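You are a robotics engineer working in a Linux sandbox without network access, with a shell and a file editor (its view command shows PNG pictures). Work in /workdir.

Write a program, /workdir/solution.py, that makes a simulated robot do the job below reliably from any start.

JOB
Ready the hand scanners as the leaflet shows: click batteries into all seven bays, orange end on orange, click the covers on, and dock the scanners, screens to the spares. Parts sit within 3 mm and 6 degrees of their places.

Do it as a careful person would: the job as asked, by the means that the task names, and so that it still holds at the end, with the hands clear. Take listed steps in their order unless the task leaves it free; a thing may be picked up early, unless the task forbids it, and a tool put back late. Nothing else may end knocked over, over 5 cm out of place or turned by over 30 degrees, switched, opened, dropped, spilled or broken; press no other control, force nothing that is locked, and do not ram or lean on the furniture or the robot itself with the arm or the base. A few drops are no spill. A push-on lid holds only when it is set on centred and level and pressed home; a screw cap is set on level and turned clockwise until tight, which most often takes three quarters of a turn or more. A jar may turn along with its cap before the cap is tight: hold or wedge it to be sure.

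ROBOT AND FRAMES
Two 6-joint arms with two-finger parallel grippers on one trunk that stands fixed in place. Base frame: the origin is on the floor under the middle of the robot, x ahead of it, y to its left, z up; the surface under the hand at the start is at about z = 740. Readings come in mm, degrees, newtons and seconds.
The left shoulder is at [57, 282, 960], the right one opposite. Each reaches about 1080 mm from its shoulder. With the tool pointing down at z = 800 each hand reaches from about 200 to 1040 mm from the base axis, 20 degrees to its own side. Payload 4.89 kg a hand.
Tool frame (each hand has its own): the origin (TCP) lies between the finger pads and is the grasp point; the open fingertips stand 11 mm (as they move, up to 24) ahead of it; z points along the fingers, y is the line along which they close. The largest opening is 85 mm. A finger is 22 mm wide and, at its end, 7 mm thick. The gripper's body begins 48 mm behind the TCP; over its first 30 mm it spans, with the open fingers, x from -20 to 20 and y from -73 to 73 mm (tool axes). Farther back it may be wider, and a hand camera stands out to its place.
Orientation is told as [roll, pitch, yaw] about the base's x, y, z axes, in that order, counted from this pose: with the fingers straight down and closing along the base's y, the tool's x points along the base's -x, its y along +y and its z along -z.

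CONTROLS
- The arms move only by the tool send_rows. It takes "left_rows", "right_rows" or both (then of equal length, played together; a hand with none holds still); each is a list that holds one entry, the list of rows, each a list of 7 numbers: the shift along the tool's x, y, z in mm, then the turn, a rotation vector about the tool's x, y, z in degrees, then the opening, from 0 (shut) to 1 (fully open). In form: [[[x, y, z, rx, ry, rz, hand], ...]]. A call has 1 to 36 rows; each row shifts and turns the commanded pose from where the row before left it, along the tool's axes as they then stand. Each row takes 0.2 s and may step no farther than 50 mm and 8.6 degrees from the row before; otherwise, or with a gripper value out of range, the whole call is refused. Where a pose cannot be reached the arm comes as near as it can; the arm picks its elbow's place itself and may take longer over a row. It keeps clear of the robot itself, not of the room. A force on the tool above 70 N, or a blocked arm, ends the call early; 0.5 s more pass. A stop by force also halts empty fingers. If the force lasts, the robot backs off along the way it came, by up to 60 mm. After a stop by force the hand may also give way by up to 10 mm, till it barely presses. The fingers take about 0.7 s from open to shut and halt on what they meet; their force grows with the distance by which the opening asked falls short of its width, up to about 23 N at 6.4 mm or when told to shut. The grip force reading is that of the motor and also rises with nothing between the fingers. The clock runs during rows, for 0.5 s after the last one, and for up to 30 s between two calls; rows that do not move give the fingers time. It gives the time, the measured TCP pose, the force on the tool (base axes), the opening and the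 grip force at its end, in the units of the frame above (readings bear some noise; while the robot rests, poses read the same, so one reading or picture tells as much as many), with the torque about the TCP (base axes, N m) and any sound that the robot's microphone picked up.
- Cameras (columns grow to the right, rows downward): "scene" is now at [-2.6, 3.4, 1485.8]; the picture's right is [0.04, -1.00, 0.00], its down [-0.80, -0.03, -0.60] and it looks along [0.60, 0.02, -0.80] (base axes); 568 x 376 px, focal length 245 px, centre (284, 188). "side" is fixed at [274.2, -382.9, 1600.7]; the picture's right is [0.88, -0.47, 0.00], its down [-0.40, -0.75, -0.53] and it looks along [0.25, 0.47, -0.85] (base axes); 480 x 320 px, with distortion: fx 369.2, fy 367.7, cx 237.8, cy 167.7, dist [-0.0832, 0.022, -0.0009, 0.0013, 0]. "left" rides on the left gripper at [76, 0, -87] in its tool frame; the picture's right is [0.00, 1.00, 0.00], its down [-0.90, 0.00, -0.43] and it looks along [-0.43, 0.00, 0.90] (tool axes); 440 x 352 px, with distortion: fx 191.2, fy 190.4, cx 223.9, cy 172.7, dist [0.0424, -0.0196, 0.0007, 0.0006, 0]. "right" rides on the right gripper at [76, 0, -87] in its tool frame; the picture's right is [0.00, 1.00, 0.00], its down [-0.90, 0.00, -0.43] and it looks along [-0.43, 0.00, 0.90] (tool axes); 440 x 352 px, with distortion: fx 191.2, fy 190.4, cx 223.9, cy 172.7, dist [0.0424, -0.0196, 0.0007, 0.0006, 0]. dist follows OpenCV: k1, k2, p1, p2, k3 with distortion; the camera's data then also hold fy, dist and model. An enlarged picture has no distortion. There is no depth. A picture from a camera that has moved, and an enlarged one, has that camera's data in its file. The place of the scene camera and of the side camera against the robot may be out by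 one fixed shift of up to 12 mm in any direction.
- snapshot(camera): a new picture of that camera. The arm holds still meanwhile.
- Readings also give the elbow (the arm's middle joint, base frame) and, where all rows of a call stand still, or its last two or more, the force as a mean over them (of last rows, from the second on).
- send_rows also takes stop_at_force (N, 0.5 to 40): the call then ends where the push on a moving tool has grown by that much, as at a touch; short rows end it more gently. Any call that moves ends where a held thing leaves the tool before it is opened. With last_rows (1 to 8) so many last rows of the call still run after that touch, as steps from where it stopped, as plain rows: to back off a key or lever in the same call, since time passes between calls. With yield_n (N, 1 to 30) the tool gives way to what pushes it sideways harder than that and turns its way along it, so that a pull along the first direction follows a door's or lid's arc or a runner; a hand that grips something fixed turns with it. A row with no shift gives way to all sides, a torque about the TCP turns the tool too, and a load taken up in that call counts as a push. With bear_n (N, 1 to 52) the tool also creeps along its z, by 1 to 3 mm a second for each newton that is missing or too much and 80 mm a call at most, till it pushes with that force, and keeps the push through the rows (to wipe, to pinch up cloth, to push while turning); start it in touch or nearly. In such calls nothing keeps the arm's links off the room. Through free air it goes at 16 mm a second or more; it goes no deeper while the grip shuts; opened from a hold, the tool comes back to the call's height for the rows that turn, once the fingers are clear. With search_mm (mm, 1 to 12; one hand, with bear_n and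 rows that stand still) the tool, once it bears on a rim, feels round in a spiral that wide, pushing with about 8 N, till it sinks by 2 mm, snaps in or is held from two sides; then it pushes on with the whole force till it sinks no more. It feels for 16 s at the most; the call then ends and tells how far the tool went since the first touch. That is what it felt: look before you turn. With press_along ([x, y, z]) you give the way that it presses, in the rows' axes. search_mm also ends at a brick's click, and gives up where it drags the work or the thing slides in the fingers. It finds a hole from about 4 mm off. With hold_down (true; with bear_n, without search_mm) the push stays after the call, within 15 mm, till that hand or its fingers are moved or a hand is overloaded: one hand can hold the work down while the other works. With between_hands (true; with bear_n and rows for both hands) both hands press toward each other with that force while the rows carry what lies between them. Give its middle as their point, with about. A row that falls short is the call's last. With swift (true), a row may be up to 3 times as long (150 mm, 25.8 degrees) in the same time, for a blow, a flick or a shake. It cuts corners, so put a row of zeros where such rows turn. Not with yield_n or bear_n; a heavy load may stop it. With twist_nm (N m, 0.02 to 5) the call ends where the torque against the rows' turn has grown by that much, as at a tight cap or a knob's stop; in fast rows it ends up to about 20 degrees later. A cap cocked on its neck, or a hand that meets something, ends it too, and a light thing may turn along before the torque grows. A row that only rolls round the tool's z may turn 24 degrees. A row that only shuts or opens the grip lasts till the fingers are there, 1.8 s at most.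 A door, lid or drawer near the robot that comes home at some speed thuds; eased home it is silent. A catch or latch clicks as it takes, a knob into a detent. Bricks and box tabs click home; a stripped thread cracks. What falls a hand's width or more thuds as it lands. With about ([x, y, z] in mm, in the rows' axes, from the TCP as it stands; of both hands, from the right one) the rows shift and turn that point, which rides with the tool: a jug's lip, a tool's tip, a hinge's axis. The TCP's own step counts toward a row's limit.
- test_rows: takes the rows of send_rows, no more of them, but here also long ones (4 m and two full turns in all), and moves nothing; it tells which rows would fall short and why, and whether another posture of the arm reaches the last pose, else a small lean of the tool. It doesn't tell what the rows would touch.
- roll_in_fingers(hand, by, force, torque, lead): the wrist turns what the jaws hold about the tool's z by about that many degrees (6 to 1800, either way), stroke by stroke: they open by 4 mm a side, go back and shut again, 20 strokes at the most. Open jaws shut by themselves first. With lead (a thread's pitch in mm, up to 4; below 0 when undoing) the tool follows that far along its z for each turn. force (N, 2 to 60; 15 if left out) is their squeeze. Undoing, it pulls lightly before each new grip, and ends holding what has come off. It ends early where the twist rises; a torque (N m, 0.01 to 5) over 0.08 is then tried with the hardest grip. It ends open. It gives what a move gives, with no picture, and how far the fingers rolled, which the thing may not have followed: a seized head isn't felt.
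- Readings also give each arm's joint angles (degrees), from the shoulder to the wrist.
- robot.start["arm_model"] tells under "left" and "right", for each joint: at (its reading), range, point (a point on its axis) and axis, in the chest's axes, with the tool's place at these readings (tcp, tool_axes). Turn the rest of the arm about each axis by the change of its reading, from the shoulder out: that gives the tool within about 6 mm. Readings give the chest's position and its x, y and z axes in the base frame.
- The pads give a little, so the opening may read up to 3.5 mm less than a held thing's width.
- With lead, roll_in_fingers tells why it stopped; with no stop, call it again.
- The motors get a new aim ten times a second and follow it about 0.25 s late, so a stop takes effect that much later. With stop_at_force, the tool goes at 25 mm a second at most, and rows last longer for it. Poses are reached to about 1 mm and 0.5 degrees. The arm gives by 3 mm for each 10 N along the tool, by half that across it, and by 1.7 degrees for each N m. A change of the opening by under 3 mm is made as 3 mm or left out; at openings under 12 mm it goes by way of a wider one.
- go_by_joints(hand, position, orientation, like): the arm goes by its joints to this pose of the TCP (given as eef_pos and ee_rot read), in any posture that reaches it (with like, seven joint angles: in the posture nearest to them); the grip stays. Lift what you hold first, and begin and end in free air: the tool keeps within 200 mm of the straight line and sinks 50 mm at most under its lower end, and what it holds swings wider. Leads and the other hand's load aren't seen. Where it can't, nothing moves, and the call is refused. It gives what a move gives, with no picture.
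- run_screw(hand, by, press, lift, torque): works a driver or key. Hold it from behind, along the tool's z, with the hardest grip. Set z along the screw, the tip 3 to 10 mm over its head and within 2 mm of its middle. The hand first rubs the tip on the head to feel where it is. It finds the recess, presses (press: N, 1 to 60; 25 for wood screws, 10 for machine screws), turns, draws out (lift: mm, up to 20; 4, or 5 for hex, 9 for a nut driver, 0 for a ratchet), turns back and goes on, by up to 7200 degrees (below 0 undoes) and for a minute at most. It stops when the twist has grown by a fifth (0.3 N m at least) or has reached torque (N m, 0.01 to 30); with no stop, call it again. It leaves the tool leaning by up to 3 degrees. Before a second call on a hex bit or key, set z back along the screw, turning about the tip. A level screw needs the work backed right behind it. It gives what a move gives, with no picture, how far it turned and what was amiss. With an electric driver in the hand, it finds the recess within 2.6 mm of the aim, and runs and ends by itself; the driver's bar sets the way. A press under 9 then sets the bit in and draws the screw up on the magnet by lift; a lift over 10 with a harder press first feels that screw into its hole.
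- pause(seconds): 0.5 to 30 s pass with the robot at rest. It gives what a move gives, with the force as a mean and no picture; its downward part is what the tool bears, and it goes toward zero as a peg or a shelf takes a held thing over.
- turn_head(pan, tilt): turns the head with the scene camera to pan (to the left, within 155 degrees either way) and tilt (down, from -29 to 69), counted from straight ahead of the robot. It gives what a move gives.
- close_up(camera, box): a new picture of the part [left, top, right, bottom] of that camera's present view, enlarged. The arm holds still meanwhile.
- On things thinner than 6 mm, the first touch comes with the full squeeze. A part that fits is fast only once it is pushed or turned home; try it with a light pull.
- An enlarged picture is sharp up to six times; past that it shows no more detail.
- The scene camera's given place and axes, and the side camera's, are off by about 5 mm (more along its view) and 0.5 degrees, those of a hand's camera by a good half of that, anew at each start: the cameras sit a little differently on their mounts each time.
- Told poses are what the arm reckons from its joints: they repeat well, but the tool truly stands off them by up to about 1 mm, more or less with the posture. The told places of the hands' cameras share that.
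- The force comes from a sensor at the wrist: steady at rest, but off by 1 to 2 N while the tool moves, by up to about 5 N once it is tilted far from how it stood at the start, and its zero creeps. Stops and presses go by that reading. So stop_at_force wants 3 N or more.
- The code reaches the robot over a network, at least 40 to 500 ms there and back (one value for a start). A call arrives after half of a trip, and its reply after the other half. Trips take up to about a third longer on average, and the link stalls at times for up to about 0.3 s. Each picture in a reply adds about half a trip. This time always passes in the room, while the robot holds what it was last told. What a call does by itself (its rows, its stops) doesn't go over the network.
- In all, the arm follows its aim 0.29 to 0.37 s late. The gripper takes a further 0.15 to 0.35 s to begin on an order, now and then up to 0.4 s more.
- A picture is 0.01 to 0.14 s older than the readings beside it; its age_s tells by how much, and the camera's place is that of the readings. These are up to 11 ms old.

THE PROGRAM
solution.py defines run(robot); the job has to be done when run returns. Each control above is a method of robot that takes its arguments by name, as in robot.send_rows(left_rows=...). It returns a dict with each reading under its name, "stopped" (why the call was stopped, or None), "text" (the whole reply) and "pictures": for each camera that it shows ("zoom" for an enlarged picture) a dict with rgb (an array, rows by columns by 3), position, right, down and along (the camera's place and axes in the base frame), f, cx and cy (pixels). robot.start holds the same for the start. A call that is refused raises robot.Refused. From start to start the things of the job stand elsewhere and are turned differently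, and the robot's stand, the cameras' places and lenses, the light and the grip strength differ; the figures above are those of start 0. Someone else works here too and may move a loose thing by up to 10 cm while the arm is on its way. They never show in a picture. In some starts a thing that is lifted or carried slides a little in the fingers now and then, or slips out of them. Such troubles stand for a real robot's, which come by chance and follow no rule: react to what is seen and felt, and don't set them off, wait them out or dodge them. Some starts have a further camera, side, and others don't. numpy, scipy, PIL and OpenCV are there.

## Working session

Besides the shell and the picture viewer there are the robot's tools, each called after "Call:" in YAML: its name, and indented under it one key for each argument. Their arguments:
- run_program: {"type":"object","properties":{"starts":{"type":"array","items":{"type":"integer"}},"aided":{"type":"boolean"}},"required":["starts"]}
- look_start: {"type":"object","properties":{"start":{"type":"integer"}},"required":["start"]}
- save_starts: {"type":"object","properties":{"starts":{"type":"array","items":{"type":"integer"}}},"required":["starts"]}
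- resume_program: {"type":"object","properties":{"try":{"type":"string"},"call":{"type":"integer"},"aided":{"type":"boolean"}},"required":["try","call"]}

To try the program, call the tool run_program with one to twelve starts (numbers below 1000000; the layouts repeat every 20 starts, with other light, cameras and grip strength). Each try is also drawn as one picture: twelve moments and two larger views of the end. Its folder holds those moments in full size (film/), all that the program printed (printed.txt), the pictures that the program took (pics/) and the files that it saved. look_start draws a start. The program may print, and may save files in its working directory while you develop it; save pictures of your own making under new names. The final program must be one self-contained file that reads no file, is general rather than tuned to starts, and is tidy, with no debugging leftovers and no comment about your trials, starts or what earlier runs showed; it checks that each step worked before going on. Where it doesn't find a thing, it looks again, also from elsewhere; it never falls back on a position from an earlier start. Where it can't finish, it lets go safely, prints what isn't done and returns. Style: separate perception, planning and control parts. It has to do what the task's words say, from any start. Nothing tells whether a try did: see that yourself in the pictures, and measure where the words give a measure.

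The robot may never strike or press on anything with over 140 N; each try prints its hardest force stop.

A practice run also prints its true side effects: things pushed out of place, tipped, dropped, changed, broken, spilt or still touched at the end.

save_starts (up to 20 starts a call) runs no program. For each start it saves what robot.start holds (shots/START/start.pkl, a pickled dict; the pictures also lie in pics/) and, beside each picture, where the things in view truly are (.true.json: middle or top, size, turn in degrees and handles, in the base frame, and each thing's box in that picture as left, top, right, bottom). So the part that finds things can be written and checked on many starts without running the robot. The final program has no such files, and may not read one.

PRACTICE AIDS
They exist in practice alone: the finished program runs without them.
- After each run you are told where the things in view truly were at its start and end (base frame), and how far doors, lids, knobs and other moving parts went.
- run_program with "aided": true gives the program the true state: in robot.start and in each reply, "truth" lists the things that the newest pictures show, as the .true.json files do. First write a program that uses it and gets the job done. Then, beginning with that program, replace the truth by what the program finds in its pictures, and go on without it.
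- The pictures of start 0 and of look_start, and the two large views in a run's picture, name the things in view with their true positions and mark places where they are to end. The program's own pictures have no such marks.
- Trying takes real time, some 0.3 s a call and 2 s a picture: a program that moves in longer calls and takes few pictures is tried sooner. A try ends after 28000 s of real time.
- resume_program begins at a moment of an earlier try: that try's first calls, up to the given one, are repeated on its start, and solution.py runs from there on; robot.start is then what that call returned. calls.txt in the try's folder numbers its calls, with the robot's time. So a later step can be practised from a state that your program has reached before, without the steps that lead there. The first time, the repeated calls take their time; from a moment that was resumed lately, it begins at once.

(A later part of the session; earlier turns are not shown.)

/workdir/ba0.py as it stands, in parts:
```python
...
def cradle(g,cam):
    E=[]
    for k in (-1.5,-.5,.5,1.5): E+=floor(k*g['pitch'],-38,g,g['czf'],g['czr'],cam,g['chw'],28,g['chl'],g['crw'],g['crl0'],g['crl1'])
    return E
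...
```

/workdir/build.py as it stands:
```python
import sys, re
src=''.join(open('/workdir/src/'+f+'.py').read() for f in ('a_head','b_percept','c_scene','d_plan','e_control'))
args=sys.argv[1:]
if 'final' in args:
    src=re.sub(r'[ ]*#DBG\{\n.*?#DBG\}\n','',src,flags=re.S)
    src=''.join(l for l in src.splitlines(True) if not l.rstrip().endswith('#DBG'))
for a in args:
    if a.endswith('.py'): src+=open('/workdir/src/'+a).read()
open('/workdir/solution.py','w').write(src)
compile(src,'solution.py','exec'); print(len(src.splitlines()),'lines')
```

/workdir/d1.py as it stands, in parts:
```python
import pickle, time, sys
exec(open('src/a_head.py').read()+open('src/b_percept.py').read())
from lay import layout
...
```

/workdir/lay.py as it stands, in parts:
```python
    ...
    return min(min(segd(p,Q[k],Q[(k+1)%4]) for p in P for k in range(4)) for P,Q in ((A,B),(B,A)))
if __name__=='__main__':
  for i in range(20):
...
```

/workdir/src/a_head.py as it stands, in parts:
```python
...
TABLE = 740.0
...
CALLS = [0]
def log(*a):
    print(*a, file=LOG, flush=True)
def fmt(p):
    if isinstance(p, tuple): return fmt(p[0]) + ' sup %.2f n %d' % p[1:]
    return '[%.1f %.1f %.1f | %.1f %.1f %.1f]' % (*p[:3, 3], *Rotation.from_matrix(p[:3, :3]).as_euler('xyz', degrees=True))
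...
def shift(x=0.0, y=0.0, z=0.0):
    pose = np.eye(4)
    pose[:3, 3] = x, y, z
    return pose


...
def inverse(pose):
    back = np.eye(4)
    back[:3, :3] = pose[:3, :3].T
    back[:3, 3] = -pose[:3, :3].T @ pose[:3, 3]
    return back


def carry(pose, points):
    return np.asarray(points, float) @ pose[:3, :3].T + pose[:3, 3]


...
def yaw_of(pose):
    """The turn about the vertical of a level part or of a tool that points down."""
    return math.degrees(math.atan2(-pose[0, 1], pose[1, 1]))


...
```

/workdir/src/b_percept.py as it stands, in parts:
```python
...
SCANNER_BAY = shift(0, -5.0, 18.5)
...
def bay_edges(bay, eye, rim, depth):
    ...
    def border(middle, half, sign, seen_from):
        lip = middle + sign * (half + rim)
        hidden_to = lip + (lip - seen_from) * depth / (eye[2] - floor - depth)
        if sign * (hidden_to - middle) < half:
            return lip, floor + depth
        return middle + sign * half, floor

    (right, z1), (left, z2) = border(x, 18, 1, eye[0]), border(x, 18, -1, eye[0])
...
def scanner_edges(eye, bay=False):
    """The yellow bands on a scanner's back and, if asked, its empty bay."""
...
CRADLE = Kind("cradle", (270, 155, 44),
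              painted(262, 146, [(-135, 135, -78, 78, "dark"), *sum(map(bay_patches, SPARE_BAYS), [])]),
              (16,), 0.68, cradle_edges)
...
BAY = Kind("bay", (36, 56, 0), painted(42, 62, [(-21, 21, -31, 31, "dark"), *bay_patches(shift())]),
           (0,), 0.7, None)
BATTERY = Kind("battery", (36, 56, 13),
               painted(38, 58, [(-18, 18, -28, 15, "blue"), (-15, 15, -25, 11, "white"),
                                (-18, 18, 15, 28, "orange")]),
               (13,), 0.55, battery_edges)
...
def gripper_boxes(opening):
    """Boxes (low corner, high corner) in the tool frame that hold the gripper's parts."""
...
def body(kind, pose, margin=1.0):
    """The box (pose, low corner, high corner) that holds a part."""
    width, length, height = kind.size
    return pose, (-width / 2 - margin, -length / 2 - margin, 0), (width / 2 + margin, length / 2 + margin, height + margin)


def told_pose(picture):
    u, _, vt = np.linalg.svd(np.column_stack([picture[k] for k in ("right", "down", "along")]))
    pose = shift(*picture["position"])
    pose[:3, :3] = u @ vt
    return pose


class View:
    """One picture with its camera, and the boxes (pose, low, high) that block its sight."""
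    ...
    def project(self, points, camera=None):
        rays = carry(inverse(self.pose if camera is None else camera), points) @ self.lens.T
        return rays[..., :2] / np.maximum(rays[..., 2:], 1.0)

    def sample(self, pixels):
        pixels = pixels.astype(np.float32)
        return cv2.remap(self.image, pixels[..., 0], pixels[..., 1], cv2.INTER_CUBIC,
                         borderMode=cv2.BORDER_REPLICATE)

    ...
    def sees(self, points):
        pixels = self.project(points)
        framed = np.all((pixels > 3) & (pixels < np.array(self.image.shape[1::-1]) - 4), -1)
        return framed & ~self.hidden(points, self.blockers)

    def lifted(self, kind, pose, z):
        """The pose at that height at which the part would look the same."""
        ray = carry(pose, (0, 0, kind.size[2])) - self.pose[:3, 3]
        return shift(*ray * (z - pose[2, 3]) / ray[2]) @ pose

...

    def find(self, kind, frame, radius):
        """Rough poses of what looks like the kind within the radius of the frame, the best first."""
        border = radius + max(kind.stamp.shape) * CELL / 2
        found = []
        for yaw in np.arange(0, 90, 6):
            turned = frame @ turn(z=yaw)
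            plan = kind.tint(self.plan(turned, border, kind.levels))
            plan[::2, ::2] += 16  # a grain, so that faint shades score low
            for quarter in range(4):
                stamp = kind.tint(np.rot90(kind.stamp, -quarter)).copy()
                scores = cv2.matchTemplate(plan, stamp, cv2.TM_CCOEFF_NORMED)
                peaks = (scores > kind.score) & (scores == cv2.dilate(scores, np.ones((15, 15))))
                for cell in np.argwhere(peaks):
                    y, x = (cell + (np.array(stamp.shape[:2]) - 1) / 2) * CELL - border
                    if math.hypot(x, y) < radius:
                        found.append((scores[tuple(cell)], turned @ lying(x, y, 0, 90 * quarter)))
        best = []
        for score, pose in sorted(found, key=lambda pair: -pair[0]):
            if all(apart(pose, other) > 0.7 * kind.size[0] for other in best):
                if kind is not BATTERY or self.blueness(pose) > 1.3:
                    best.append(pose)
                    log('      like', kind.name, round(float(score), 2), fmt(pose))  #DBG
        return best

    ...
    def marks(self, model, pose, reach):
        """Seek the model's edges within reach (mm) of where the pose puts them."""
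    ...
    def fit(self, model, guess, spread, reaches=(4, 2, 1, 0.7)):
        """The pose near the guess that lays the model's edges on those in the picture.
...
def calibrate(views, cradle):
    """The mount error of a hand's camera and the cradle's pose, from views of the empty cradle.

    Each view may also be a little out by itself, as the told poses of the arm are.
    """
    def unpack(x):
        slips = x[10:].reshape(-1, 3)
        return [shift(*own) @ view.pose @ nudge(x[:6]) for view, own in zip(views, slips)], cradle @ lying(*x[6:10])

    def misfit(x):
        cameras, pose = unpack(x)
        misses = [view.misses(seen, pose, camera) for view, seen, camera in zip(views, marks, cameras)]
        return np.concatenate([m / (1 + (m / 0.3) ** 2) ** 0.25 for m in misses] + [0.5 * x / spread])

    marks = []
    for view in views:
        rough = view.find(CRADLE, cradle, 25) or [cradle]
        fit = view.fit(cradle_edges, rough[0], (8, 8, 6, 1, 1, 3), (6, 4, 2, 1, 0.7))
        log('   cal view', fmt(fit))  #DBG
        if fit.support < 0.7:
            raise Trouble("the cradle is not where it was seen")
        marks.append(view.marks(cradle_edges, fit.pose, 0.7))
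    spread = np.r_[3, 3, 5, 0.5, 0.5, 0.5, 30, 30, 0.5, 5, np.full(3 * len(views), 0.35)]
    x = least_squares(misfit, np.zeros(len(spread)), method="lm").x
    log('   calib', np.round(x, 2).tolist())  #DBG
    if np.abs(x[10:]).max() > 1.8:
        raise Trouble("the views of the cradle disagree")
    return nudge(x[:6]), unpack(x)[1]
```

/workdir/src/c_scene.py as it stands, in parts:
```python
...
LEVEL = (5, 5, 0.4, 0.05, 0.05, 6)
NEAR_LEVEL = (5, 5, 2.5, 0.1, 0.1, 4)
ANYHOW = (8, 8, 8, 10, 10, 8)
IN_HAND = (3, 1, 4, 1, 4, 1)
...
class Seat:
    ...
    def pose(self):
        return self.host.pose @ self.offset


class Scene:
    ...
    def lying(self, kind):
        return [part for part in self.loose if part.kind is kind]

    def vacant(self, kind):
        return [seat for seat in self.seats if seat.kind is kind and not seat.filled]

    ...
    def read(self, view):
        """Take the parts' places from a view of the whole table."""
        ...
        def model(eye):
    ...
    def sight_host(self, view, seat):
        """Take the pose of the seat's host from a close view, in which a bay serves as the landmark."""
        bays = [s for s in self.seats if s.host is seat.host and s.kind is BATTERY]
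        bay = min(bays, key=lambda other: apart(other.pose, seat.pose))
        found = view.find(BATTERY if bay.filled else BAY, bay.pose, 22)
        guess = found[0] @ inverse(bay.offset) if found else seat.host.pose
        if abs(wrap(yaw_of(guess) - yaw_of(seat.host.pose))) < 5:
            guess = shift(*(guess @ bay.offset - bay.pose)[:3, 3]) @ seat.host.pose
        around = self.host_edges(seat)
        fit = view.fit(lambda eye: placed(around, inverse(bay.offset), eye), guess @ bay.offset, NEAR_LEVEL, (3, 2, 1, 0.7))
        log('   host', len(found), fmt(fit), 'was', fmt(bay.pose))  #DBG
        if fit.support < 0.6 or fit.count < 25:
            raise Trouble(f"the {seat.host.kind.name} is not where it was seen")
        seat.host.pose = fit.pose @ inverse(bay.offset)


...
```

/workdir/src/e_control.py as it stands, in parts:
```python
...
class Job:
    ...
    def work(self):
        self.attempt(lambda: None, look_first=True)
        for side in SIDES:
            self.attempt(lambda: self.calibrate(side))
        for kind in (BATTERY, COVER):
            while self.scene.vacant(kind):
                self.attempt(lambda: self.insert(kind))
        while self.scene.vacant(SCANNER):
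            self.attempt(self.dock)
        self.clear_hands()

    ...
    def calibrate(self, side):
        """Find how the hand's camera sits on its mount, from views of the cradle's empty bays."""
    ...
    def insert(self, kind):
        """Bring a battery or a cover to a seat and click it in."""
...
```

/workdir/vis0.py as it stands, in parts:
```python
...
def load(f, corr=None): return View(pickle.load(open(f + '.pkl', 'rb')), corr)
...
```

```bash
cd /workdir && grep -h "^TROUBLE the battery slipped" -B3 runs/012_start3/log.txt | cut -c1-200; grep -A32 -m1 "^PICK.*cover" runs/012_start2/log.txt | cut -c1-170; grep -B5 "^TROUBLE the scanner" runs/012_start2/log.txt | cut -c1-170 | head -14; grep -B4 "^TROUBLE the left" runs/012_start2/log.txt | cut -c1-200; ls runs/012_start2/*.pkl | tail -22 | xargs -n1 basename | tr '\n' ' '
```

```text
 30 t64 r 10 {'stop_at_force': 5} [737.7, -170.3, 768.9] [-0.2, 0.0, 128.0] F [-0.4, 0.5, 0.6] w 42.2 0.0 
 31 t66 r 1  [737.7, -170.4, 769.1] [-0.2, 0.1, 128.0] F [-0.3, 0.4, 0.9] w 36.0 27.6 
 32 t68 r 4  [737.6, -170.2, 789.6] [0.1, -0.2, 128.0] F [-0.1, 0.1, 0.0] w 0.0 22.7 ['stopped in row 4 (right hand): the held thing left the tool; the commanded pose is now the measured one']
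TROUBLE the battery slipped out of the right hand
--
 48 t97 r 4  [739.9, -167.0, 787.5] [-0.2, -0.3, 123.8] F [0.0, 0.6, -0.5] w 36.0 27.3 
PLACE [680.8 12.5 756.1 | 0.0 -0.0 -82.9]
 49 t99 r 20  [705.2, -129.6, 795.8] [0.0, 0.0, 100.3] F [0.1, 0.8, 0.4] w 0.0 22.5 ['stopped in row 6 (right hand): the held thing left the tool; the commanded pose is now the measured one']
TROUBLE the battery slipped out of the right hand
PICK left cover [648.6 279.2 740.0 | -0.0 0.0 107.5] [0.0 0.0 26.0 | -180.0 0.0 90.0]
136 t268 l 13  [666.0, 284.4, 829.3] [0.0, 0.0, 17.6] F [-0.4, 0.1, -0.7] w 50.1 0.1 
      like cover 0.93 [647.3 273.5 740.0 | 0.0 0.0 107.5]
   sight cover [647.6 272.2 740.3 | 0.0 0.0 107.3] sup 1.00 n 48 was [648.6 279.2 740.0 | -0.0 0.0 107.5]
138 t270 l 3  [647.4, 272.0, 810.8] [0.0, 0.0, 17.1] F [0.1, 0.3, 0.0] w 50.1 0.0 
139 t272 l 10 {'stop_at_force': 5} [647.2, 272.1, 766.2] [0.0, 0.0, 17.1] F [0.0, 0.3, 0.1] w 50.1 0.0 
140 t274 l 1  [647.2, 272.1, 766.2] [-0.1, 0.0, 17.5] F [0.3, 0.8, -0.5] w 44.5 41.7 
141 t276 l 4  [647.3, 272.2, 786.4] [-0.1, 0.0, 17.5] F [0.4, 0.6, -0.8] w 44.5 41.5 
PLACE [501.8 199.1 761.7 | 0.0 -0.0 -85.0]
142 t278 l 8  [546.9, 202.8, 813.4] [0.0, -0.1, 5.3] F [-0.1, 1.0, -0.9] w 44.5 41.4 
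   held [-0.6 0.2 26.5 | -179.7 0.2 90.0] sup 0.92 n 22 moved [-0.2, 0.1, 0.5, -0.1, 0.3, -0.2]
      like battery 0.74 [500.9 198.1 758.2 | 0.0 -0.0 -85.0]
   host 1 [500.1 198.6 757.8 | 0.0 -0.0 -84.9] sup 0.96 n 54 was [501.8 199.1 758.2 | 0.0 -0.0 -85.0]
144 t280 l 6  [499.7, 199.0, 800.9] [-0.5, 0.0, 4.8] F [0.1, 1.0, -1.3] w 44.5 42.0 
145 t282 l 3  [499.6, 198.0, 801.0] [0.0, -0.6, 5.3] F [0.5, 0.4, -0.5] w 44.5 41.5 
146 t283 l 3  [499.6, 198.0, 801.0] [0.0, -0.6, 5.3] F [0.3, 0.4, -0.8] w 44.5 41.2 
147 t284 l 3  [498.5, 199.6, 801.1] [-0.5, 0.0, 5.3] F [0.2, 0.2, -1.0] w 44.5 42.2 
148 t285 l 3  [499.5, 198.3, 800.1] [-0.5, -0.6, 4.8] F [0.6, 0.1, -0.9] w 44.5 41.8 
   lined [-0.27, -0.23, 12.31, -0.27, 0.26, -0.32]
149 t287 l 7 {'stop_at_force': 5} [499.6, 198.3, 790.0] [-0.5, -0.6, 4.8] F [0.3, 0.6, 0.3] w 44.5 41.5 
   touch [-0.28, -0.32, 2.21, -0.27, 0.26, -0.32]
150 t290 l 12 {'bear_n': 21} [499.6, 198.4, 788.3] [-0.2, -0.4, 4.8] F [-4.3, 3.4, 20.8] w 44.5 41.6 ['heard: snap']
   pressed [-0.04, -0.24, 0.51, -0.08, -0.04, -0.32]
151 t292 l 1  [499.6, 198.3, 788.2] [-0.2, -0.4, 4.7] F [0.2, 0.9, -1.4] w 53.2 0.0 
152 t294 l 5  [499.0, 198.4, 825.0] [-0.2, -0.4, 4.7] F [-0.2, 0.3, -0.7] w 53.2 0.0 
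PICK left cover [557.3 411.4 740.0 | 0.0 0.0 102.0] [0.0 0.0 26.0 | -180.0 0.0 90.0]
153 t297 l 11  [574.7, 415.6, 830.1] [-0.3, 0.0, 11.9] F [-0.2, 0.3, 0.1] w 50.4 0.1 
      like cover 0.86 [558.2 402.4 740.0 | 0.0 0.0 102.0]
   sight cover [557.7 401.8 740.3 | 0.0 0.0 103.4] sup 1.00 n 48 was [557.3 411.4 740.0 | 0.0 0.0 102.0]
155 t298 l 3  [557.3, 401.7, 809.9] [0.2, 0.0, 13.8] F [-0.2, 0.9, 0.1] w 50.4 0.0 
156 t301 l 10 {'stop_at_force': 5} [557.5, 401.7, 766.5] [0.2, 0.1, 13.3] F [0.7, 0.9, -0.3] w 50.4 0.1 
157 t303 l 1  [557.5, 401.7, 766.7] [0.2, 0.0, 13.3] F [0.4, 0.9, -0.4] w 44.5 41.0 
158 t304 l 4  [556.9, 401.7, 786.6] [0.2, 0.1, 13.3] F [0.5, 0.7, -0.3] w 44.5 40.9 
PLACE [508.0 307.2 765.6 | 0.0 0.0 -87.5]
159 t306 l 7  [554.1, 309.0, 818.6] [-0.1, -0.1, 2.7] F [-0.6, 0.3, 0.1] w 44.5 41.3 
   held [-0.5 0.2 26.9 | -179.8 -0.0 90.0] sup 0.88 n 21 moved [-0.3, 0.1, 0.5, -0.2, 0.2, 0.2]
      like battery 0.68 [493.0 307.6 762.1 | -0.0 -0.0 92.5]
   host 1 [493.8 307.0 757.5 | -0.0 -0.0 92.9] sup 0.59 n 34 was [508.0 307.2 762.1 | 0.0 0.0 -87.5]
TROUBLE the scanner is not where it was seen
--
PLACE [506.6 315.7 762.0 | 0.0 0.0 -86.9]
179 t337 l 7  [551.9, 317.7, 813.8] [-0.2, 0.3, 3.1] F [0.4, 0.5, -0.3] w 44.5 41.5 
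   held [-0.7 0.2 26.7 | 180.0 -0.0 90.0] sup 0.92 n 22 moved [-0.5, 0.1, 0.3, -0.1, 0.3, -0.0]
      like battery 0.73 [494.1 306.0 758.5 | -0.0 -0.0 93.1]
   host 1 [493.9 306.6 757.2 | -0.0 0.0 92.6] sup 0.55 n 36 was [506.6 315.7 758.5 | 0.0 0.0 -86.9]
TROUBLE the scanner is not where it was seen
--
   held [0.3 0.2 26.4 | -179.8 0.2 90.0] sup 0.92 n 22 moved [-0.6, 0.2, 0.2, -0.1, 0.5, -0.0]
      like battery 0.73 [494.1 306.1 758.5 | -0.0 -0.0 93.1]
   host 1 [493.8 306.5 757.4 | -0.0 0.0 92.6] sup 0.65 n 41 was [506.6 315.8 758.5 | 0.0 0.0 -86.9]
241 t432 l 25  [495.2, 308.3, 814.1] [-0.3, -0.3, 178.2] F [0.7, 0.8, -0.4] w 44.5 41.7 ['left hand out of reach, approached as far as the arm can: row 22 (row 22: joint 6 at its end (1 is at the shou
TROUBLE the left hand did not get through: out of reach
094_left.pkl 100_left.pkl 107_left.pkl 113_left.pkl 124_left.pkl 130_left.pkl 137_left.pkl 143_left.pkl 154_left.pkl 160_left.pkl 172_survey.pkl 174_left.pkl 180_left.pkl 192_survey.pkl 194_left.pkl 200_left.pkl 212_survey.pkl 214_left.pkl 220_left.pkl 232_survey.pkl 234_left.pkl 240_left.pkl 
```

```bash
cd /workdir && cat > show.py <<'E'
import pickle,sys,cv2,numpy as np
ims=[pickle.load(open(f,'rb'))['rgb'][:,:,::-1] for f in sys.argv[3:]]
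cols=int(sys.argv[1]); sc=float(sys.argv[2])
ims=[cv2.resize(i,None,fx=sc,fy=sc,interpolation=cv2.INTER_AREA) for i in ims]
h=max(i.shape[0] for i in ims); w=max(i.shape[1] for i in ims)
rows=-(-len(ims)//cols); out=np.zeros((rows*h,cols*w,3),np.uint8)
for k,i in enumerate(ims): out[k//cols*h:k//cols*h+i.shape[0],k%cols*w:k%cols*w+i.shape[1]]=i
cv2.imwrite('/workdir/tmp.png',out); print(out.shape)
E
python3 show.py 2 1 runs/012_start2/{143,160}_left.pkl
```

```text
(351, 880, 3)
```

View /workdir/tmp.png

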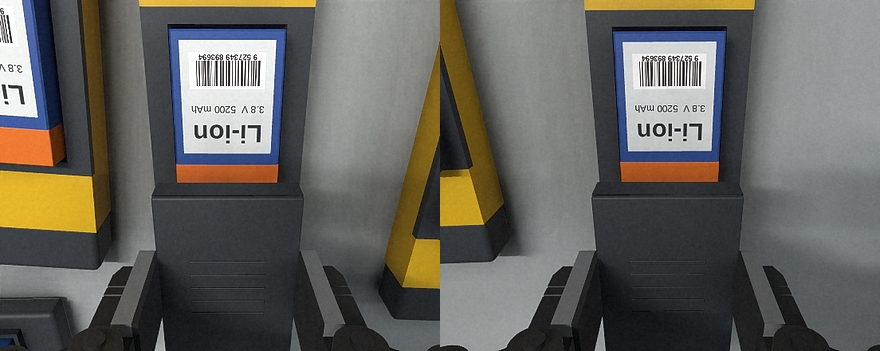

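```bash
cd /workdir && cat > h.py <<'E'
import pickle, time, sys, os, glob, re
os.makedirs('/workdir/tmp',exist_ok=True); os.chdir('/workdir/tmp'); sys.path.insert(0,'/workdir')
exec(''.join(open('../src/'+f+'.py').read() for f in ('a_head','b_percept','c_scene','d_plan')))
os.chdir('/workdir')
def load(f):
    p=pickle.load(open(f,'rb'))
    if 'tool' in p: return p,View(p,p['tool']@p['mount'],[(p['tool'],*b) for b in gripper_boxes(p['w'])])
    return p,View(p,p['error']@told_pose(p))
def parse(s):
    a=[float(x) for x in re.findall(r'-?\d+\.\d+',s)[:6]]; P=shift(*a[:3]); P[:3,:3]=Rotation.from_euler('xyz',a[3:],degrees=True).as_matrix(); return P
def draw(v,model,pose,reach=1.0,sc=2):
    im=cv2.resize(v.image.astype(np.uint8)[:,:,::-1],None,fx=sc,fy=sc,interpolation=cv2.INTER_CUBIC)
    rows=np.array(model(carry(inverse(pose),v.pose[:3,3]))); P=carry(pose,rows[:,:3]); ok=v.sees(P)
    for p,o in zip(v.project(P),ok): cv2.circle(im,tuple(np.round((p+.5)*sc-.5).astype(int).tolist()),2,(0,255,0) if o else (255,0,255),-1)
    for p in v.marks(model,pose,reach).pixels: cv2.circle(im,tuple(np.round((p+.5)*sc-.5).astype(int).tolist()),1,(0,0,255),-1)
    return im
E
cat > r1.py <<'E'
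exec(open('h.py').read())
import collections
acc=collections.defaultdict(list)
for run in ('010_start0','011_start1','012_start2','012_start3'):
    L=open(f'runs/{run}/log.txt').read().split('\n')
    for i,l in enumerate(L):
        if l.startswith('   host') and 'like bay' in L[i-1]:
            P=parse(l[l.index('['):])
            if P[2,3]<757.2: continue
            n=int(next(x for x in L[i::-1] if re.match(r' *\d+ t',x)).split()[0])+1
            p,v=load(glob.glob(f'runs/{run}/{n:03d}_*.pkl')[0]); v.blockers.append(body(BATTERY,p['tool']@p['held']))
            m=lambda e:scanner_edges(e,True)
            g=v.lifted(BAY,P,758.5)@inverse(SCANNER_BAY)
            f=v.fit(m,g,(5,5,.05,.01,.01,4),(2,1,1,.7))
            print(run,n,round(P[2,3]-758.5,1),fmt(f), np.round(carry(inverse(f.pose),v.pose[:3,3])))
            mk=v.marks(m,f.pose,1.0); 
            # residual in part frame: intersect ray with plane z=point z
            eye=carry(inverse(f.pose),v.pose[:3,3]); rays=(np.c_[mk.pixels,np.ones(len(mk.pixels))]@np.linalg.inv(v.lens).T)@(inverse(f.pose)@v.pose)[:3,:3].T
            hit=eye+rays*((mk.points[:,2]-eye[2])/rays[:,2])[:,None]; d=hit-mk.points
            rows=np.array(m(eye))
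            g=collections.defaultdict(list)
            for pt,dd in zip(mk.points,d):
                r=rows[np.argmin(np.linalg.norm(rows[:,:3]-pt,axis=1))]; ax=0 if abs(r[4])>.5 else 1
                g[('xy'[ax],round(pt[ax],1),round(pt[2],1))].append(dd[ax])
            for k,x in g.items(): acc[(eye[1]>0,)+k].append(np.median(x))
for k in sorted(acc): print(k,len(acc[k]),np.round(acc[k],2).tolist())
E
python3 r1.py
```

```text
010_start0 67 1.2 [447.7 123.6 740.0 | 0.0 0.0 -88.4] sup 0.78 n 39 [ -2. -39. 184.]
010_start0 83 1.1 [453.9 322.1 740.0 | -0.0 -0.0 59.0] sup 0.82 n 47 [  2.  32. 183.]
011_start1 79 2.1 [507.7 118.2 740.0 | -0.0 0.0 -93.4] sup 0.79 n 44 [ -4. -35. 182.]
011_start1 93 1.7 [482.1 211.3 740.0 | -0.0 0.0 -86.8] sup 0.86 n 48 [ -3. -34. 180.]
012_start2 34 -0.3 [506.7 199.6 740.0 | -0.0 -0.0 -85.0] sup 0.76 n 42 [ -9. -35. 156.]
012_start2 66 -0.3 [500.0 120.2 740.0 | -0.0 -0.0 -89.0] sup 0.65 n 32 [ -8. -37. 155.]
012_start2 81 3.6 [513.0 307.0 740.0 | -0.0 -0.0 -87.0] sup 0.71 n 45 [ -5.  23. 156.]
012_start3 67 1.7 [469.9 241.1 740.0 | 0.0 -0.0 77.5] sup 0.62 n 32 [ -1. -30. 153.]
012_start3 86 -0.7 [529.5 144.4 740.0 | -0.0 -0.0 -92.7] sup 0.65 n 35 [ -5. -35. 157.]
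012_start3 160 -0.8 [548.5 368.8 740.0 | -0.0 0.0 -70.7] sup 0.77 n 44 [ -3. -37. 156.]
(np.False_, 'x', np.float64(-28.0), np.float64(22.0)) 7 [0.03, 0.08, 0.13, -0.07, -0.01, 0.13, 0.41]
(np.False_, 'x', np.float64(-18.0), np.float64(18.5)) 8 [-0.32, -0.41, -0.43, -0.45, -0.49, -0.15, -0.43, -0.15]
(np.False_, 'x', np.float64(-11.6), np.float64(18.6)) 7 [-0.02, -0.04, 0.07, -0.07, 0.05, 0.02, 0.22]
(np.False_, 'x', np.float64(-6.4), np.float64(18.6)) 7 [0.1, 0.15, 0.03, -0.08, 0.15, 0.06, 0.17]
(np.False_, 'x', np.float64(-2.6), np.float64(18.6)) 7 [-0.01, 0.02, -0.07, 0.04, -0.05, -0.11, 0.13]
(np.False_, 'x', np.float64(2.6), np.float64(18.6)) 7 [0.02, 0.04, 0.1, -0.02, 0.09, 0.06, 0.16]
(np.False_, 'x', np.float64(6.4), np.float64(18.6)) 7 [0.03, -0.01, -0.01, 0.01, -0.05, -0.09, 0.04]
(np.False_, 'x', np.float64(11.6), np.float64(18.6)) 7 [0.01, -0.03, -0.03, -0.02, 0.0, 0.05, 0.15]
(np.False_, 'x', np.float64(18.0), np.float64(18.5)) 8 [0.43, 0.36, 0.31, 0.35, 0.32, 0.57, 0.37, 0.39]
(np.False_, 'x', np.float64(28.0), np.float64(22.0)) 7 [-0.12, -0.03, -0.04, 0.03, 0.01, -0.08, 0.03]
(np.False_, 'y', np.float64(-39.6), np.float64(22.0)) 4 [-0.0, 0.01, 0.19, 0.01]
(np.False_, 'y', np.float64(-33.0), np.float64(18.5)) 6 [-0.05, 0.14, 0.25, -0.4, -0.48, 0.47]
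(np.False_, 'y', np.float64(9.5), np.float64(18.5)) 8 [0.04, -0.03, -0.03, -0.21, -0.16, 0.08, -0.13, -0.32]
(np.False_, 'y', np.float64(16.1), np.float64(18.6)) 8 [-0.08, -0.21, -0.22, -0.12, -0.14, -0.06, -0.28, -0.32]
(np.False_, 'y', np.float64(23.0), np.float64(18.5)) 4 [0.41, 0.32, 0.35, 0.42]
(np.False_, 'y', np.float64(29.2), np.float64(22.0)) 7 [0.2, 0.02, 0.01, 0.29, 0.29, -0.01, 0.04]
(np.True_, 'x', np.float64(-18.0), np.float64(18.5)) 2 [0.41, -0.8]
(np.True_, 'x', np.float64(-11.6), np.float64(18.6)) 2 [-0.2, -0.06]
(np.True_, 'x', np.float64(-6.4), np.float64(18.6)) 2 [-0.16, -0.06]
(np.True_, 'x', np.float64(-2.6), np.float64(18.6)) 2 [-0.21, -0.09]
(np.True_, 'x', np.float64(2.6), np.float64(18.6)) 2 [-0.19, -0.08]
(np.True_, 'x', np.float64(6.4), np.float64(18.6)) 2 [-0.29, -0.03]
(np.True_, 'x', np.float64(11.6), np.float64(18.6)) 2 [-0.29, -0.0]
(np.True_, 'x', np.float64(18.0), np.float64(18.5)) 2 [0.05, 0.29]
(np.True_, 'x', np.float64(28.0), np.float64(22.0)) 1 [-0.18]
(np.True_, 'y', np.float64(-39.6), np.float64(22.0)) 1 [-0.18]
(np.True_, 'y', np.float64(-33.0), np.float64(18.5)) 2 [-0.31, -0.57]
(np.True_, 'y', np.float64(9.5), np.float64(18.5)) 2 [-0.06, -0.29]
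(np.True_, 'y', np.float64(16.1), np.float64(18.6)) 2 [-0.01, -0.16]
(np.True_, 'y', np.float64(23.0), np.float64(18.5)) 2 [0.33, 0.22]
(np.True_, 'y', np.float64(29.2), np.float64(22.0)) 2 [0.05, 0.07]
```

```bash
cd /workdir && cat > r2.py <<'E'
exec(open('h.py').read())
import collections
def resid(v,m,pose,acc,key=lambda e:()):
    mk=v.marks(m,pose,1.0); eye=carry(inverse(pose),v.pose[:3,3])
    rays=(np.c_[mk.pixels,np.ones(len(mk.pixels))]@np.linalg.inv(v.lens).T)@(inverse(pose)@v.pose)[:3,:3].T
    hit=eye+rays*((mk.points[:,2]-eye[2])/rays[:,2])[:,None]; d=hit-mk.points; rows=np.array(m(eye)); g=collections.defaultdict(list)
    for pt,dd in zip(mk.points,d):
        r=rows[np.argmin(np.linalg.norm(rows[:,:3]-pt,axis=1))]; ax=0 if abs(r[4])>.5 else 1
        g[('xy'[ax],float(round(pt[ax],0)),float(round(pt[2],1)))].append(dd[ax])
    for k,x in g.items(): acc[k].append(np.median(x))
if __name__=='__main__':
  acc=collections.defaultdict(list)
  for run in ('010_start0','011_start1','012_start2','012_start3'):
    L=open(f'runs/{run}/log.txt').read().split('\n'); C=parse(next(l for l in L if l.startswith('SURVEY')))
    for f in sorted(glob.glob(f'runs/{run}/0[12]*_[lr]*.pkl'))[:8]:
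        p,v=load(f); g=v.find(CRADLE,C,25)[0]; ft=v.fit(cradle_edges,g,(8,8,6,1,1,3),(6,4,2,1,.7))
        resid(v,cradle_edges,ft.pose,acc)
  for k in sorted(acc):
    if k[0]=='y' or 10<k[1]<55: print(k,len(acc[k]),np.round([np.mean(acc[k]),np.std(acc[k])],2).tolist())
E
python3 r2.py
```

```text
('x', 13.0, 19.0) 8 [-0.21, 0.13]
('x', 14.0, 16.0) 24 [-0.13, 0.06]
('x', 20.0, 16.1) 32 [-0.11, 0.09]
('x', 26.0, 16.1) 32 [-0.01, 0.08]
('x', 29.0, 16.1) 32 [-0.09, 0.1]
('x', 35.0, 16.1) 32 [-0.0, 0.08]
('x', 38.0, 16.1) 32 [-0.07, 0.11]
('x', 44.0, 16.1) 32 [0.02, 0.06]
('x', 50.0, 16.0) 32 [0.13, 0.05]
('y', -67.0, 19.0) 8 [-0.05, 0.02]
('y', -66.0, 16.0) 24 [-0.06, 0.07]
('y', -24.0, 16.0) 32 [0.02, 0.05]
('y', -17.0, 16.1) 32 [-0.09, 0.11]
('y', -10.0, 16.0) 32 [0.07, 0.03]
```

```bash
cd /workdir && python3 - <<'E'
s=open('src/b_percept.py').read()
s=s.replace('''        if sign * (hidden_to - middle) < half:
            return lip, floor + depth
        return middle + sign * half, floor
''','''        return (lip, floor + depth) if sign * (lip - hidden_to) > 0.6 else (lip - 0.6 * sign, floor)
''')
s=s.replace('''    def find(self, kind, frame, radius):
        """Rough poses of what looks like the kind within the radius of the frame, the best first."""''','''    def find(self, kind, frame, radius, any_turn=True):
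        """Rough poses of what looks like the kind within the radius of the frame, the best first."""''')
s=s.replace("for yaw in np.arange(0, 90, 6):","for yaw in range(0, 90, 6) if any_turn else range(-12, 13, 6):")
s=s.replace("for quarter in range(4):","for quarter in range(4 if any_turn else 1):")
s=s.replace("view.find(CRADLE, cradle, 25) or","view.find(CRADLE, cradle, 25, any_turn=False) or")
open('src/b_percept.py','w').write(s)
s=open('src/c_scene.py').read()
s=s.replace("NEAR_LEVEL = (5, 5, 2.5, 0.1, 0.1, 4)\n","")
s=s.replace('''        found = view.find(BATTERY if bay.filled else BAY, bay.pose, 22)''','''        seat.host.pose = lying(*seat.host.pose[:2, 3], TABLE, yaw_of(seat.host.pose))
        found = view.find(BATTERY if bay.filled else BAY, bay.pose, 22, any_turn=False)''')
s=s.replace("NEAR_LEVEL","LEVEL")
open('src/c_scene.py','w').write(s)
E
python3 r1.py | head -10; python3 build.py; grep -n "PICK left cover" runs/012_start2/log.txt | head -2; sed -n 150,154p runs/012_start2/calls.txt
```

```text
010_start0 67 1.2 [447.7 123.6 740.0 | -0.0 0.0 -88.3] sup 0.86 n 43 [ -3. -39. 184.]
010_start0 83 1.1 [453.7 321.9 740.0 | 0.0 -0.0 58.7] sup 1.00 n 58 [  2.  32. 183.]
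011_start1 79 2.1 [507.6 118.2 740.0 | -0.0 0.0 -93.4] sup 1.00 n 56 [ -4. -35. 182.]
011_start1 93 1.7 [482.0 211.4 740.0 | -0.0 0.0 -86.9] sup 1.00 n 56 [ -3. -34. 180.]
012_start2 34 -0.3 [506.7 199.6 740.0 | -0.0 0.0 -85.0] sup 0.91 n 50 [ -9. -35. 156.]
012_start2 66 -0.3 [500.0 120.2 740.0 | -0.0 -0.0 -89.0] sup 0.98 n 48 [ -8. -37. 155.]
012_start2 81 3.6 [512.8 307.2 740.0 | 0.0 0.0 -87.1] sup 0.88 n 56 [ -5.  23. 156.]
012_start3 67 1.7 [469.9 241.4 740.0 | -0.0 -0.0 77.8] sup 1.00 n 52 [ -1. -30. 153.]
012_start3 86 -0.7 [529.5 144.4 740.0 | -0.0 0.0 -92.7] sup 1.00 n 55 [ -5. -35. 157.]
012_start3 160 -0.8 [548.5 368.6 740.0 | -0.0 0.0 -70.5] sup 0.98 n 56 [ -3. -37. 156.]
1219 lines
223:PICK left cover [648.6 279.2 740.0 | -0.0 0.0 107.5] [0.0 0.0 26.0 | -180.0 0.0 90.0]
248:PICK left cover [557.3 411.4 740.0 | 0.0 0.0 102.0] [0.0 0.0 26.0 | -180.0 0.0 90.0]
150 290.4 s send_rows
151 291.9 s send_rows
152 293.6 s send_rows
153 296.6 s send_rows
154 296.7 s close_up
```

```bash
cd /workdir && cat > src/z_dbg.py <<'E'


# ---- practice only: checkpoints
import os, io
_NAMES = {id(v): k for k, v in list(globals().items()) if isinstance(v, (type, Kind)) and k[0] != '_' and k not in ('Rotation', 'product')}
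class _P(pickle.Pickler):
    def persistent_id(self, o):
        if o is self.robot: return 'robot'
        if isinstance(o, (type, Kind)): return _NAMES.get(id(o))
class _U(pickle.Unpickler):
    def persistent_load(self, k): return self.robot if k == 'robot' else globals()[k]
class _Robot:
    def __init__(self, robot, start): self._r, self.start = robot, start
    def __getattr__(self, k): return getattr(self._r, k)
_attempt = Job.attempt
def attempt(self, step, **kw):
    if self.scene.cradle.pose is not None and not self.scene.vacant(BATTERY)[1:] or os.path.exists('/workdir/CHECK_ALL'):
        over, self.scene.overview = self.scene.overview, None
        p = _P(open('%03d.ckpt' % CALLS[0], 'wb')); p.robot = self.link.robot
        p.dump((self, dict(self.link.robot.start), over and (over.image.astype(np.uint8), over.pose, over.lens))); self.scene.overview = over
    return _attempt(self, step, **kw)
Job.attempt = attempt
_run = run
def restore(robot, path):
    u = _U(open(path, 'rb')); u.robot = robot
    job, start, over = u.load(); job.link.robot = _Robot(robot, start); job.link.readings.update(robot.start)
    if over:
        v = job.scene.overview = View.__new__(View); v.image, v.pose, v.lens, v.blockers = over[0].astype(np.float32), over[1], over[2], []
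    CALLS[0] = int(os.path.basename(path)[:3])
    return job
def run(robot):
    if robot.start['time_s'] < 1: return _run(robot)
    job = restore(robot, open('/workdir/RESUME').read().strip())
    try:
        if 'practice' in globals(): practice(job)
        else: job.assemble()
    except Trouble as t: print('Not done', t)
E
python3 - <<'E'
s=open('/workdir/src/e_control.py').read()
s=s.replace('''            self.attempt(lambda: self.calibrate(side))
        for kind''','''            self.attempt(lambda: self.calibrate(side))
        self.assemble()

    def assemble(self):
        for kind''')
open('/workdir/src/e_control.py','w').write(s)
s=open('/workdir/build.py').read()
s=s.replace("for a in args:","if 'final' not in args: src+=open('/workdir/src/z_dbg.py').read()\nfor a in args:")
open('/workdir/build.py','w').write(s)
E
python3 build.py
```

```text
1259 lines
```

Call:
run_program:
  starts: [2]

```text
start 2: the program ran to its end; ended at 446 s after 252 calls; force stops 0; side effects: none; picture: runs/013_start2/film.png
truly, at the start (base frame, mm): charging cradle middle [695.0, -1.0, 762.0], turned -84.0 degrees; hand scanner middle [511.0, 307.0, 751.0], turned -87.0 degrees; hand scanner middle [505.0, 199.0, 751.0], turned -85.0 degrees; hand scanner middle [498.0, 120.0, 751.0], turned -89.0 degrees; scanner battery middle [799.0, -219.0, 746.0], turned 35.0 degrees; scanner battery middle [540.0, 22.0, 746.0], turned -32.0 degrees; scanner battery middle [622.0, -258.0, 746.0], turned -9.0 degrees; scanner battery middle [549.0, -229.0, 746.0], turned 156.0 degrees; scanner battery middle [437.0, -70.0, 746.0], turned -71.0 degrees; scanner battery middle [450.0, -139.0, 746.0], turned -86.0 degrees; scanner battery middle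 [527.0, -146.0, 746.0], turned -92.0 degrees; battery cover middle [648.0, 272.0, 746.0], turned 107.0 degrees; battery cover middle [558.0, 402.0, 746.0], turned -76.0 degrees; battery cover middle [445.0, 29.0, 746.0], turned -115.0 degrees; red end stop middle [635.0, 480.0, 771.0], turned 0.0 degrees; track thumb nut middle [709.0, 460.0, 756.0], turned -90.0 degrees
truly, at the end (base frame, mm): charging cradle middle [695.0, -1.0, 762.0], turned -84.0 degrees; hand scanner middle [512.0, 307.0, 751.0], turned -87.0 degrees; hand scanner middle [506.0, 199.0, 751.0], turned -85.0 degrees; hand scanner middle [753.0, -85.0, 831.0], turned 96.0 degrees; scanner battery middle [508.0, 307.0, 765.0], turned -87.0 degrees; scanner battery middle [502.0, 199.0, 765.0], turned -85.0 degrees; scanner battery middle [669.0, -101.0, 763.0], turned -83.0 degrees; scanner battery middle [662.0, -37.0, 763.0], turned -84.0 degrees; scanner battery middle [766.0, -83.0, 827.0], turned 96.0 degrees; scanner battery middle [647.0, 90.0, 763.0], turned -84.0 degrees; scanner battery middle [654.0, 26.0, 763.0], turned -84.0 degrees; battery cover middle [502.0, 199.0, 768.0], turned 95.0 degrees; battery cover middle [508.0, 307.0, 768.0], turned -87.0 degrees; battery cover middle [770.0, -83.0, 827.0], turned -84.0 degrees; bearing block middle [455.0, 570.0, 751.0], turned -93.0 degrees; short divider middle [559.0, -605.0, 775.0], turned -90.0 degrees
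Trouble: the right hand did not get through: out of reach.
Trouble: the cradle or a scanner is not to be seen.
Trouble: the cradle or a scanner is not to be seen.
Trouble: the cradle or a scanner is not to be seen.
Trouble: the cradle or a scanner is not to be seen.
Trouble: the cradle or a scanner is not to be seen.
Not done.
```

```bash
cd /workdir && awk '/^PICK left scanner/{f=1} f{print} /^TROUBLE the cradle/{exit}' runs/013_start2/log.txt | cut -c1-330; ls runs/013_start2 | tail -24 | tr '\n' ' '
```

```text
PICK left scanner [500.2 120.5 739.8 | 0.0 0.0 -89.3] [0.0 0.0 23.9 | 180.0 0.0 -90.0]
184 t362 l 18  [518.1, 120.9, 827.1] [0.2, -0.1, 0.6] F [0.6, 1.2, -0.4] w 62.4 0.2 
      like scanner 0.83 [499.2 121.5 739.8 | 0.0 0.0 -89.3]
   sight scanner [499.1 120.7 740.0 | 0.0 0.0 -89.2] sup 0.84 n 42 was [500.2 120.5 739.8 | 0.0 0.0 -89.3]
   sight anyhow scanner [499.1 120.8 740.1 | 0.0 0.3 -89.2] sup 0.84 n 42
186 t363 l 3  [499.3, 120.9, 808.0] [-0.3, 0.1, 0.6] F [-0.8, 0.2, 0.3] w 62.4 0.0 
187 t366 l 10 {'stop_at_force': 5} [499.2, 120.8, 763.7] [0.2, 0.1, 1.1] F [0.2, 1.5, -0.9] w 62.4 0.1 
188 t368 l 1  [499.1, 120.9, 763.9] [0.3, 0.1, 1.1] F [-0.2, 1.5, -0.3] w 56.0 42.0 
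189 t369 l 4  [498.6, 120.9, 783.4] [0.3, 0.1, 1.1] F [0.3, 0.4, -2.4] w 56.0 41.5 
OFFER
190 t373 l 15  [523.7, -130.2, 824.9] [0.7, -0.1, -90.0] F [0.3, 0.6, -2.6] w 56.0 41.8 
191 t375 l 9  [524.2, -111.8, 867.9] [-0.4, -54.7, -89.2] F [0.0, 2.2, -2.2] w 56.0 41.3 
192 t379 r 15  [524.1, -207.9, 947.6] [0.5, -55.3, 89.6] F [-0.6, 2.3, -2.2] w 74.5 0.1 
   held [-0.7 0.3 24.6 | -179.6 0.0 -89.8] sup 0.81 n 26 moved [-0.5, 0.2, 0.8, -0.3, -0.3, -0.1]
195 t381 r 3  [525.2, -196.1, 937.7] [0.5, -55.3, 90.0] F [-0.1, 3.7, -1.5] w 74.5 0.1 
196 t383 r 10 {'stop_at_force': 5} [524.9, -159.8, 912.5] [-0.2, -54.8, 90.7] F [-0.1, 3.1, -1.9] w 74.5 0.1 
197 t386 r 1  [525.3, -160.0, 912.3] [-0.3, -54.5, 91.0] F [-0.9, 2.5, -0.3] w 56.0 41.8 
198 t387 l 1  [524.2, -112.2, 868.3] [-0.3, -54.9, -89.0] F [-0.5, 2.0, -0.8] w 74.5 0.0 
199 t389 l 6  [523.9, -54.6, 908.5] [-0.3, -54.9, -89.0] F [-1.4, 1.9, 0.5] w 74.5 0.1 
201 t394 l 21  [402.0, 640.5, 1020.6] [0.1, 0.3, -0.1] F [-0.6, 0.2, 0.0] w 74.5 0.0 
DOCK [31.1 0.4 56.0 | -70.5 -0.2 90.4]
202 t398 r 16  [751.8, -86.3, 941.2] [0.1, -19.6, 6.7] F [-0.7, 0.2, -1.7] w 56.0 41.0 
   host 0 [670.3 -100.6 756.1 | -0.0 -0.0 -83.6] sup 0.94 n 117 was [668.6 -100.8 756.0 | 0.0 0.0 -83.7]
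205 t400 r 4  [753.0, -85.5, 928.2] [0.1, -19.6, 6.7] F [-0.3, 0.6, -1.1] w 56.0 41.3 
206 t401 r 3  [754.2, -85.5, 928.4] [0.1, -19.6, 6.7] F [-0.7, 0.8, -1.8] w 56.0 41.2 
207 t402 r 3  [753.6, -86.7, 928.7] [0.2, -19.0, 7.2] F [-0.6, 0.1, -1.4] w 56.0 41.3 
208 t404 r 3  [753.6, -85.4, 928.2] [0.1, -19.5, 6.7] F [-0.1, 0.5, -1.6] w 56.0 41.1 
   lined [0.3, 33.95, 0.03, 0.02, -0.16, 0.07]
209 t407 r 14 {'stop_at_force': 5} [753.6, -85.2, 896.2] [0.1, -19.5, 6.7] F [-1.0, 0.5, -1.1] w 56.0 41.5 
   touch [0.5, 1.95, 0.06, 0.02, -0.16, 0.07]
210 t410 r 12 {'bear_n': 21} [753.4, -85.0, 895.9] [0.0, -19.8, 6.8] F [-3.6, 1.3, 17.6] w 56.0 41.9 
   pressed [0.6, 1.6, 0.21, -0.28, -0.09, -0.03]
211 t413 r 12 {'bear_n': 27} [753.5, -84.8, 895.8] [0.0, -20.1, 6.8] F [-2.7, -0.2, 25.0] w 56.0 41.8 
   pressed [0.79, 1.44, 0.66, -0.58, -0.09, -0.02]
NO CLICK
213 t415 r 1  [753.3, -84.9, 896.0] [0.0, -20.1, 6.8] F [0.0, 1.0, 1.0] w 64.4 0.0 
214 t417 r 5  [753.8, -84.8, 926.6] [0.0, -19.6, 6.8] F [-0.6, 0.5, 0.7] w 64.4 0.0 
TROUBLE the right hand did not get through: out of reach
215 t418 r 1  [753.8, -84.8, 926.5] [0.0, -19.6, 6.8] F [-0.8, 0.6, 0.4] w 70.8 0.1 
216 t420 r 5  [738.5, -86.8, 969.5] [0.0, -19.6, 6.8] F [-0.3, 0.0, 0.5] w 70.8 0.0 
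217 t425 r 23  [401.1, -641.0, 1022.0] [-0.1, -0.1, 0.2] F [0.4, 0.3, 0.5] w 70.8 0.1 
      like cradle 0.79 [709.6 -2.8 740.0 | 0.0 0.0 -84.0]
      like scanner 0.81 [503.0 202.7 740.0 | 0.0 0.0 -84.0]
TROUBLE the cradle or a scanner is not to be seen
154_left.pkl 162.ckpt 165_right.pkl 172_right.pkl 182.ckpt 185_left.pkl 193_left.pkl 194_right.pkl 200_left.pkl 203_right.pkl 204_right.pkl 212_right.pkl 224_survey.pkl 231_survey.pkl 238_survey.pkl 245_survey.pkl 252_survey.pkl calls.txt film film.png log.txt pics printed.txt solution.py 
```

```bash
cd /workdir && python3 show.py 3 1 runs/013_start2/{193_left,194_right,200_left,203_right,204_right,212_right}.pkl; python3 -c "
import pickle,cv2
p=pickle.load(open('runs/013_start2/224_survey.pkl','rb'))
cv2.imwrite('tmp2.png',p['rgb'][50:650,400:1200,::-1])"
```

```text
(702, 1320, 3)
```

View /workdir/tmp.png

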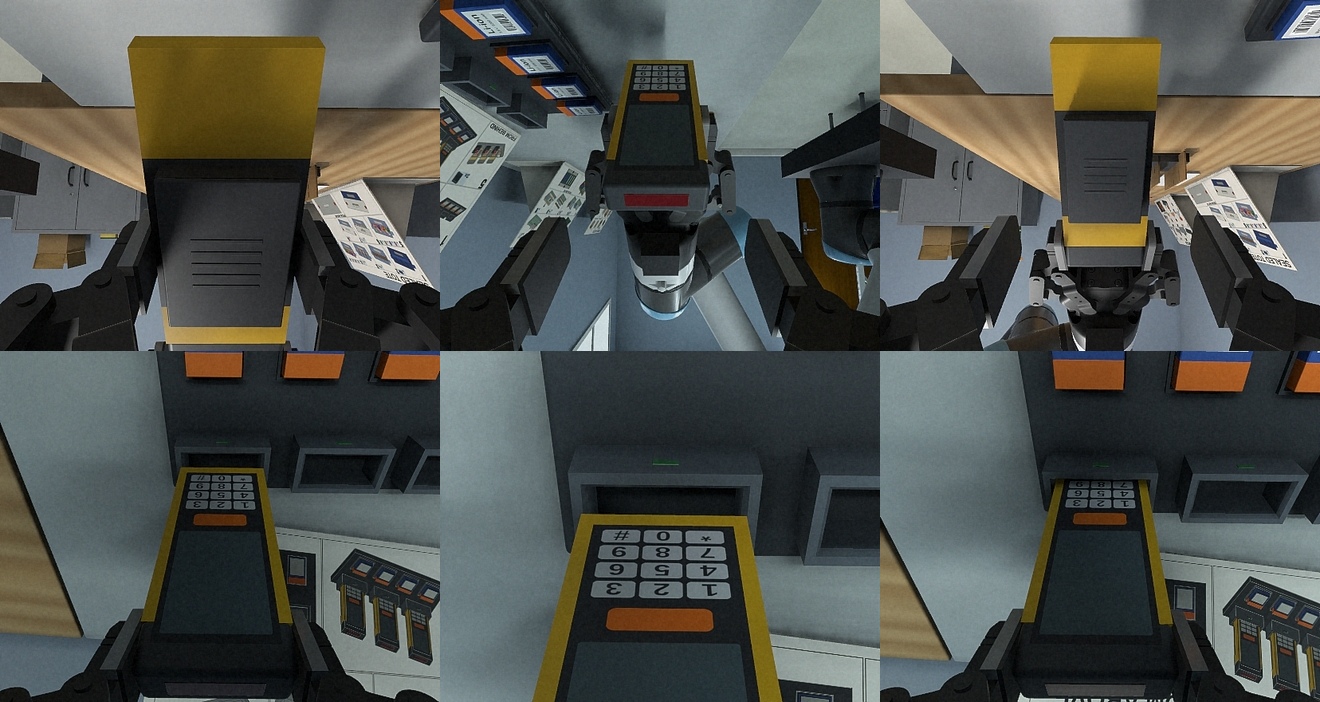

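View /workdir/tmp2.png

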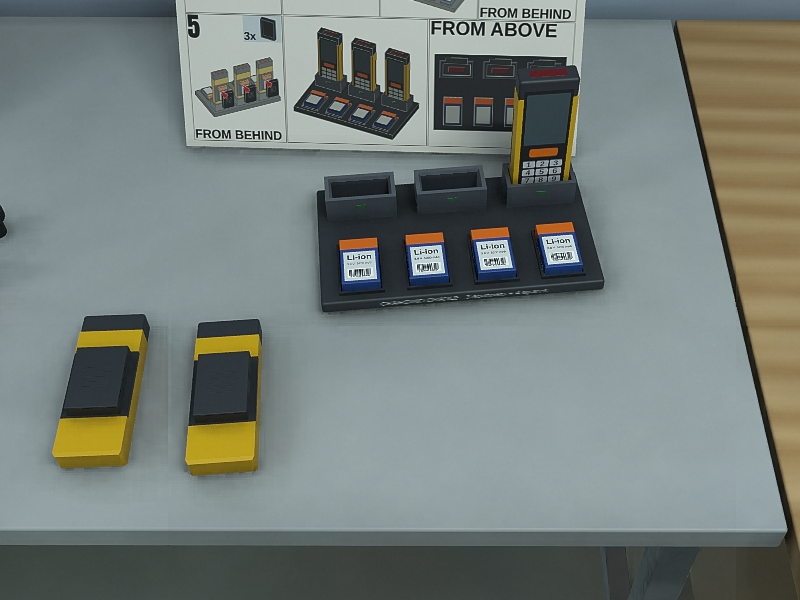

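```bash
cd /workdir && cat > r3.py <<'E'
exec(open('h.py').read())
outs=[]
for f in ('203_right','204_right','212_right'):
    p,v=load(f'runs/013_start2/{f}.pkl'); P=p['tool']@p['held']
    x,y=np.meshgrid(np.arange(-35,35,.2),np.arange(85,-85,-.2))
    im=v.sample(v.project(carry(P,np.dstack([x,y,0*x])))).clip(0,255).astype(np.uint8)[:,:,::-1].copy()
    for yy in range(-80,81,10): cv2.line(im,(0,int((85-yy)*5)),(12,int((85-yy)*5)),(0,255,0)); cv2.putText(im,str(yy),(12,int((85-yy)*5)+4),0,.35,(0,255,0))
    for xx in range(-30,31,10): cv2.line(im,(int((xx+35)*5),838),(int((xx+35)*5),850),(0,255,0))
    outs.append(im)
cv2.imwrite('tmp.png',np.hstack(outs))
E
python3 r3.py
```

```text
(no output)
```

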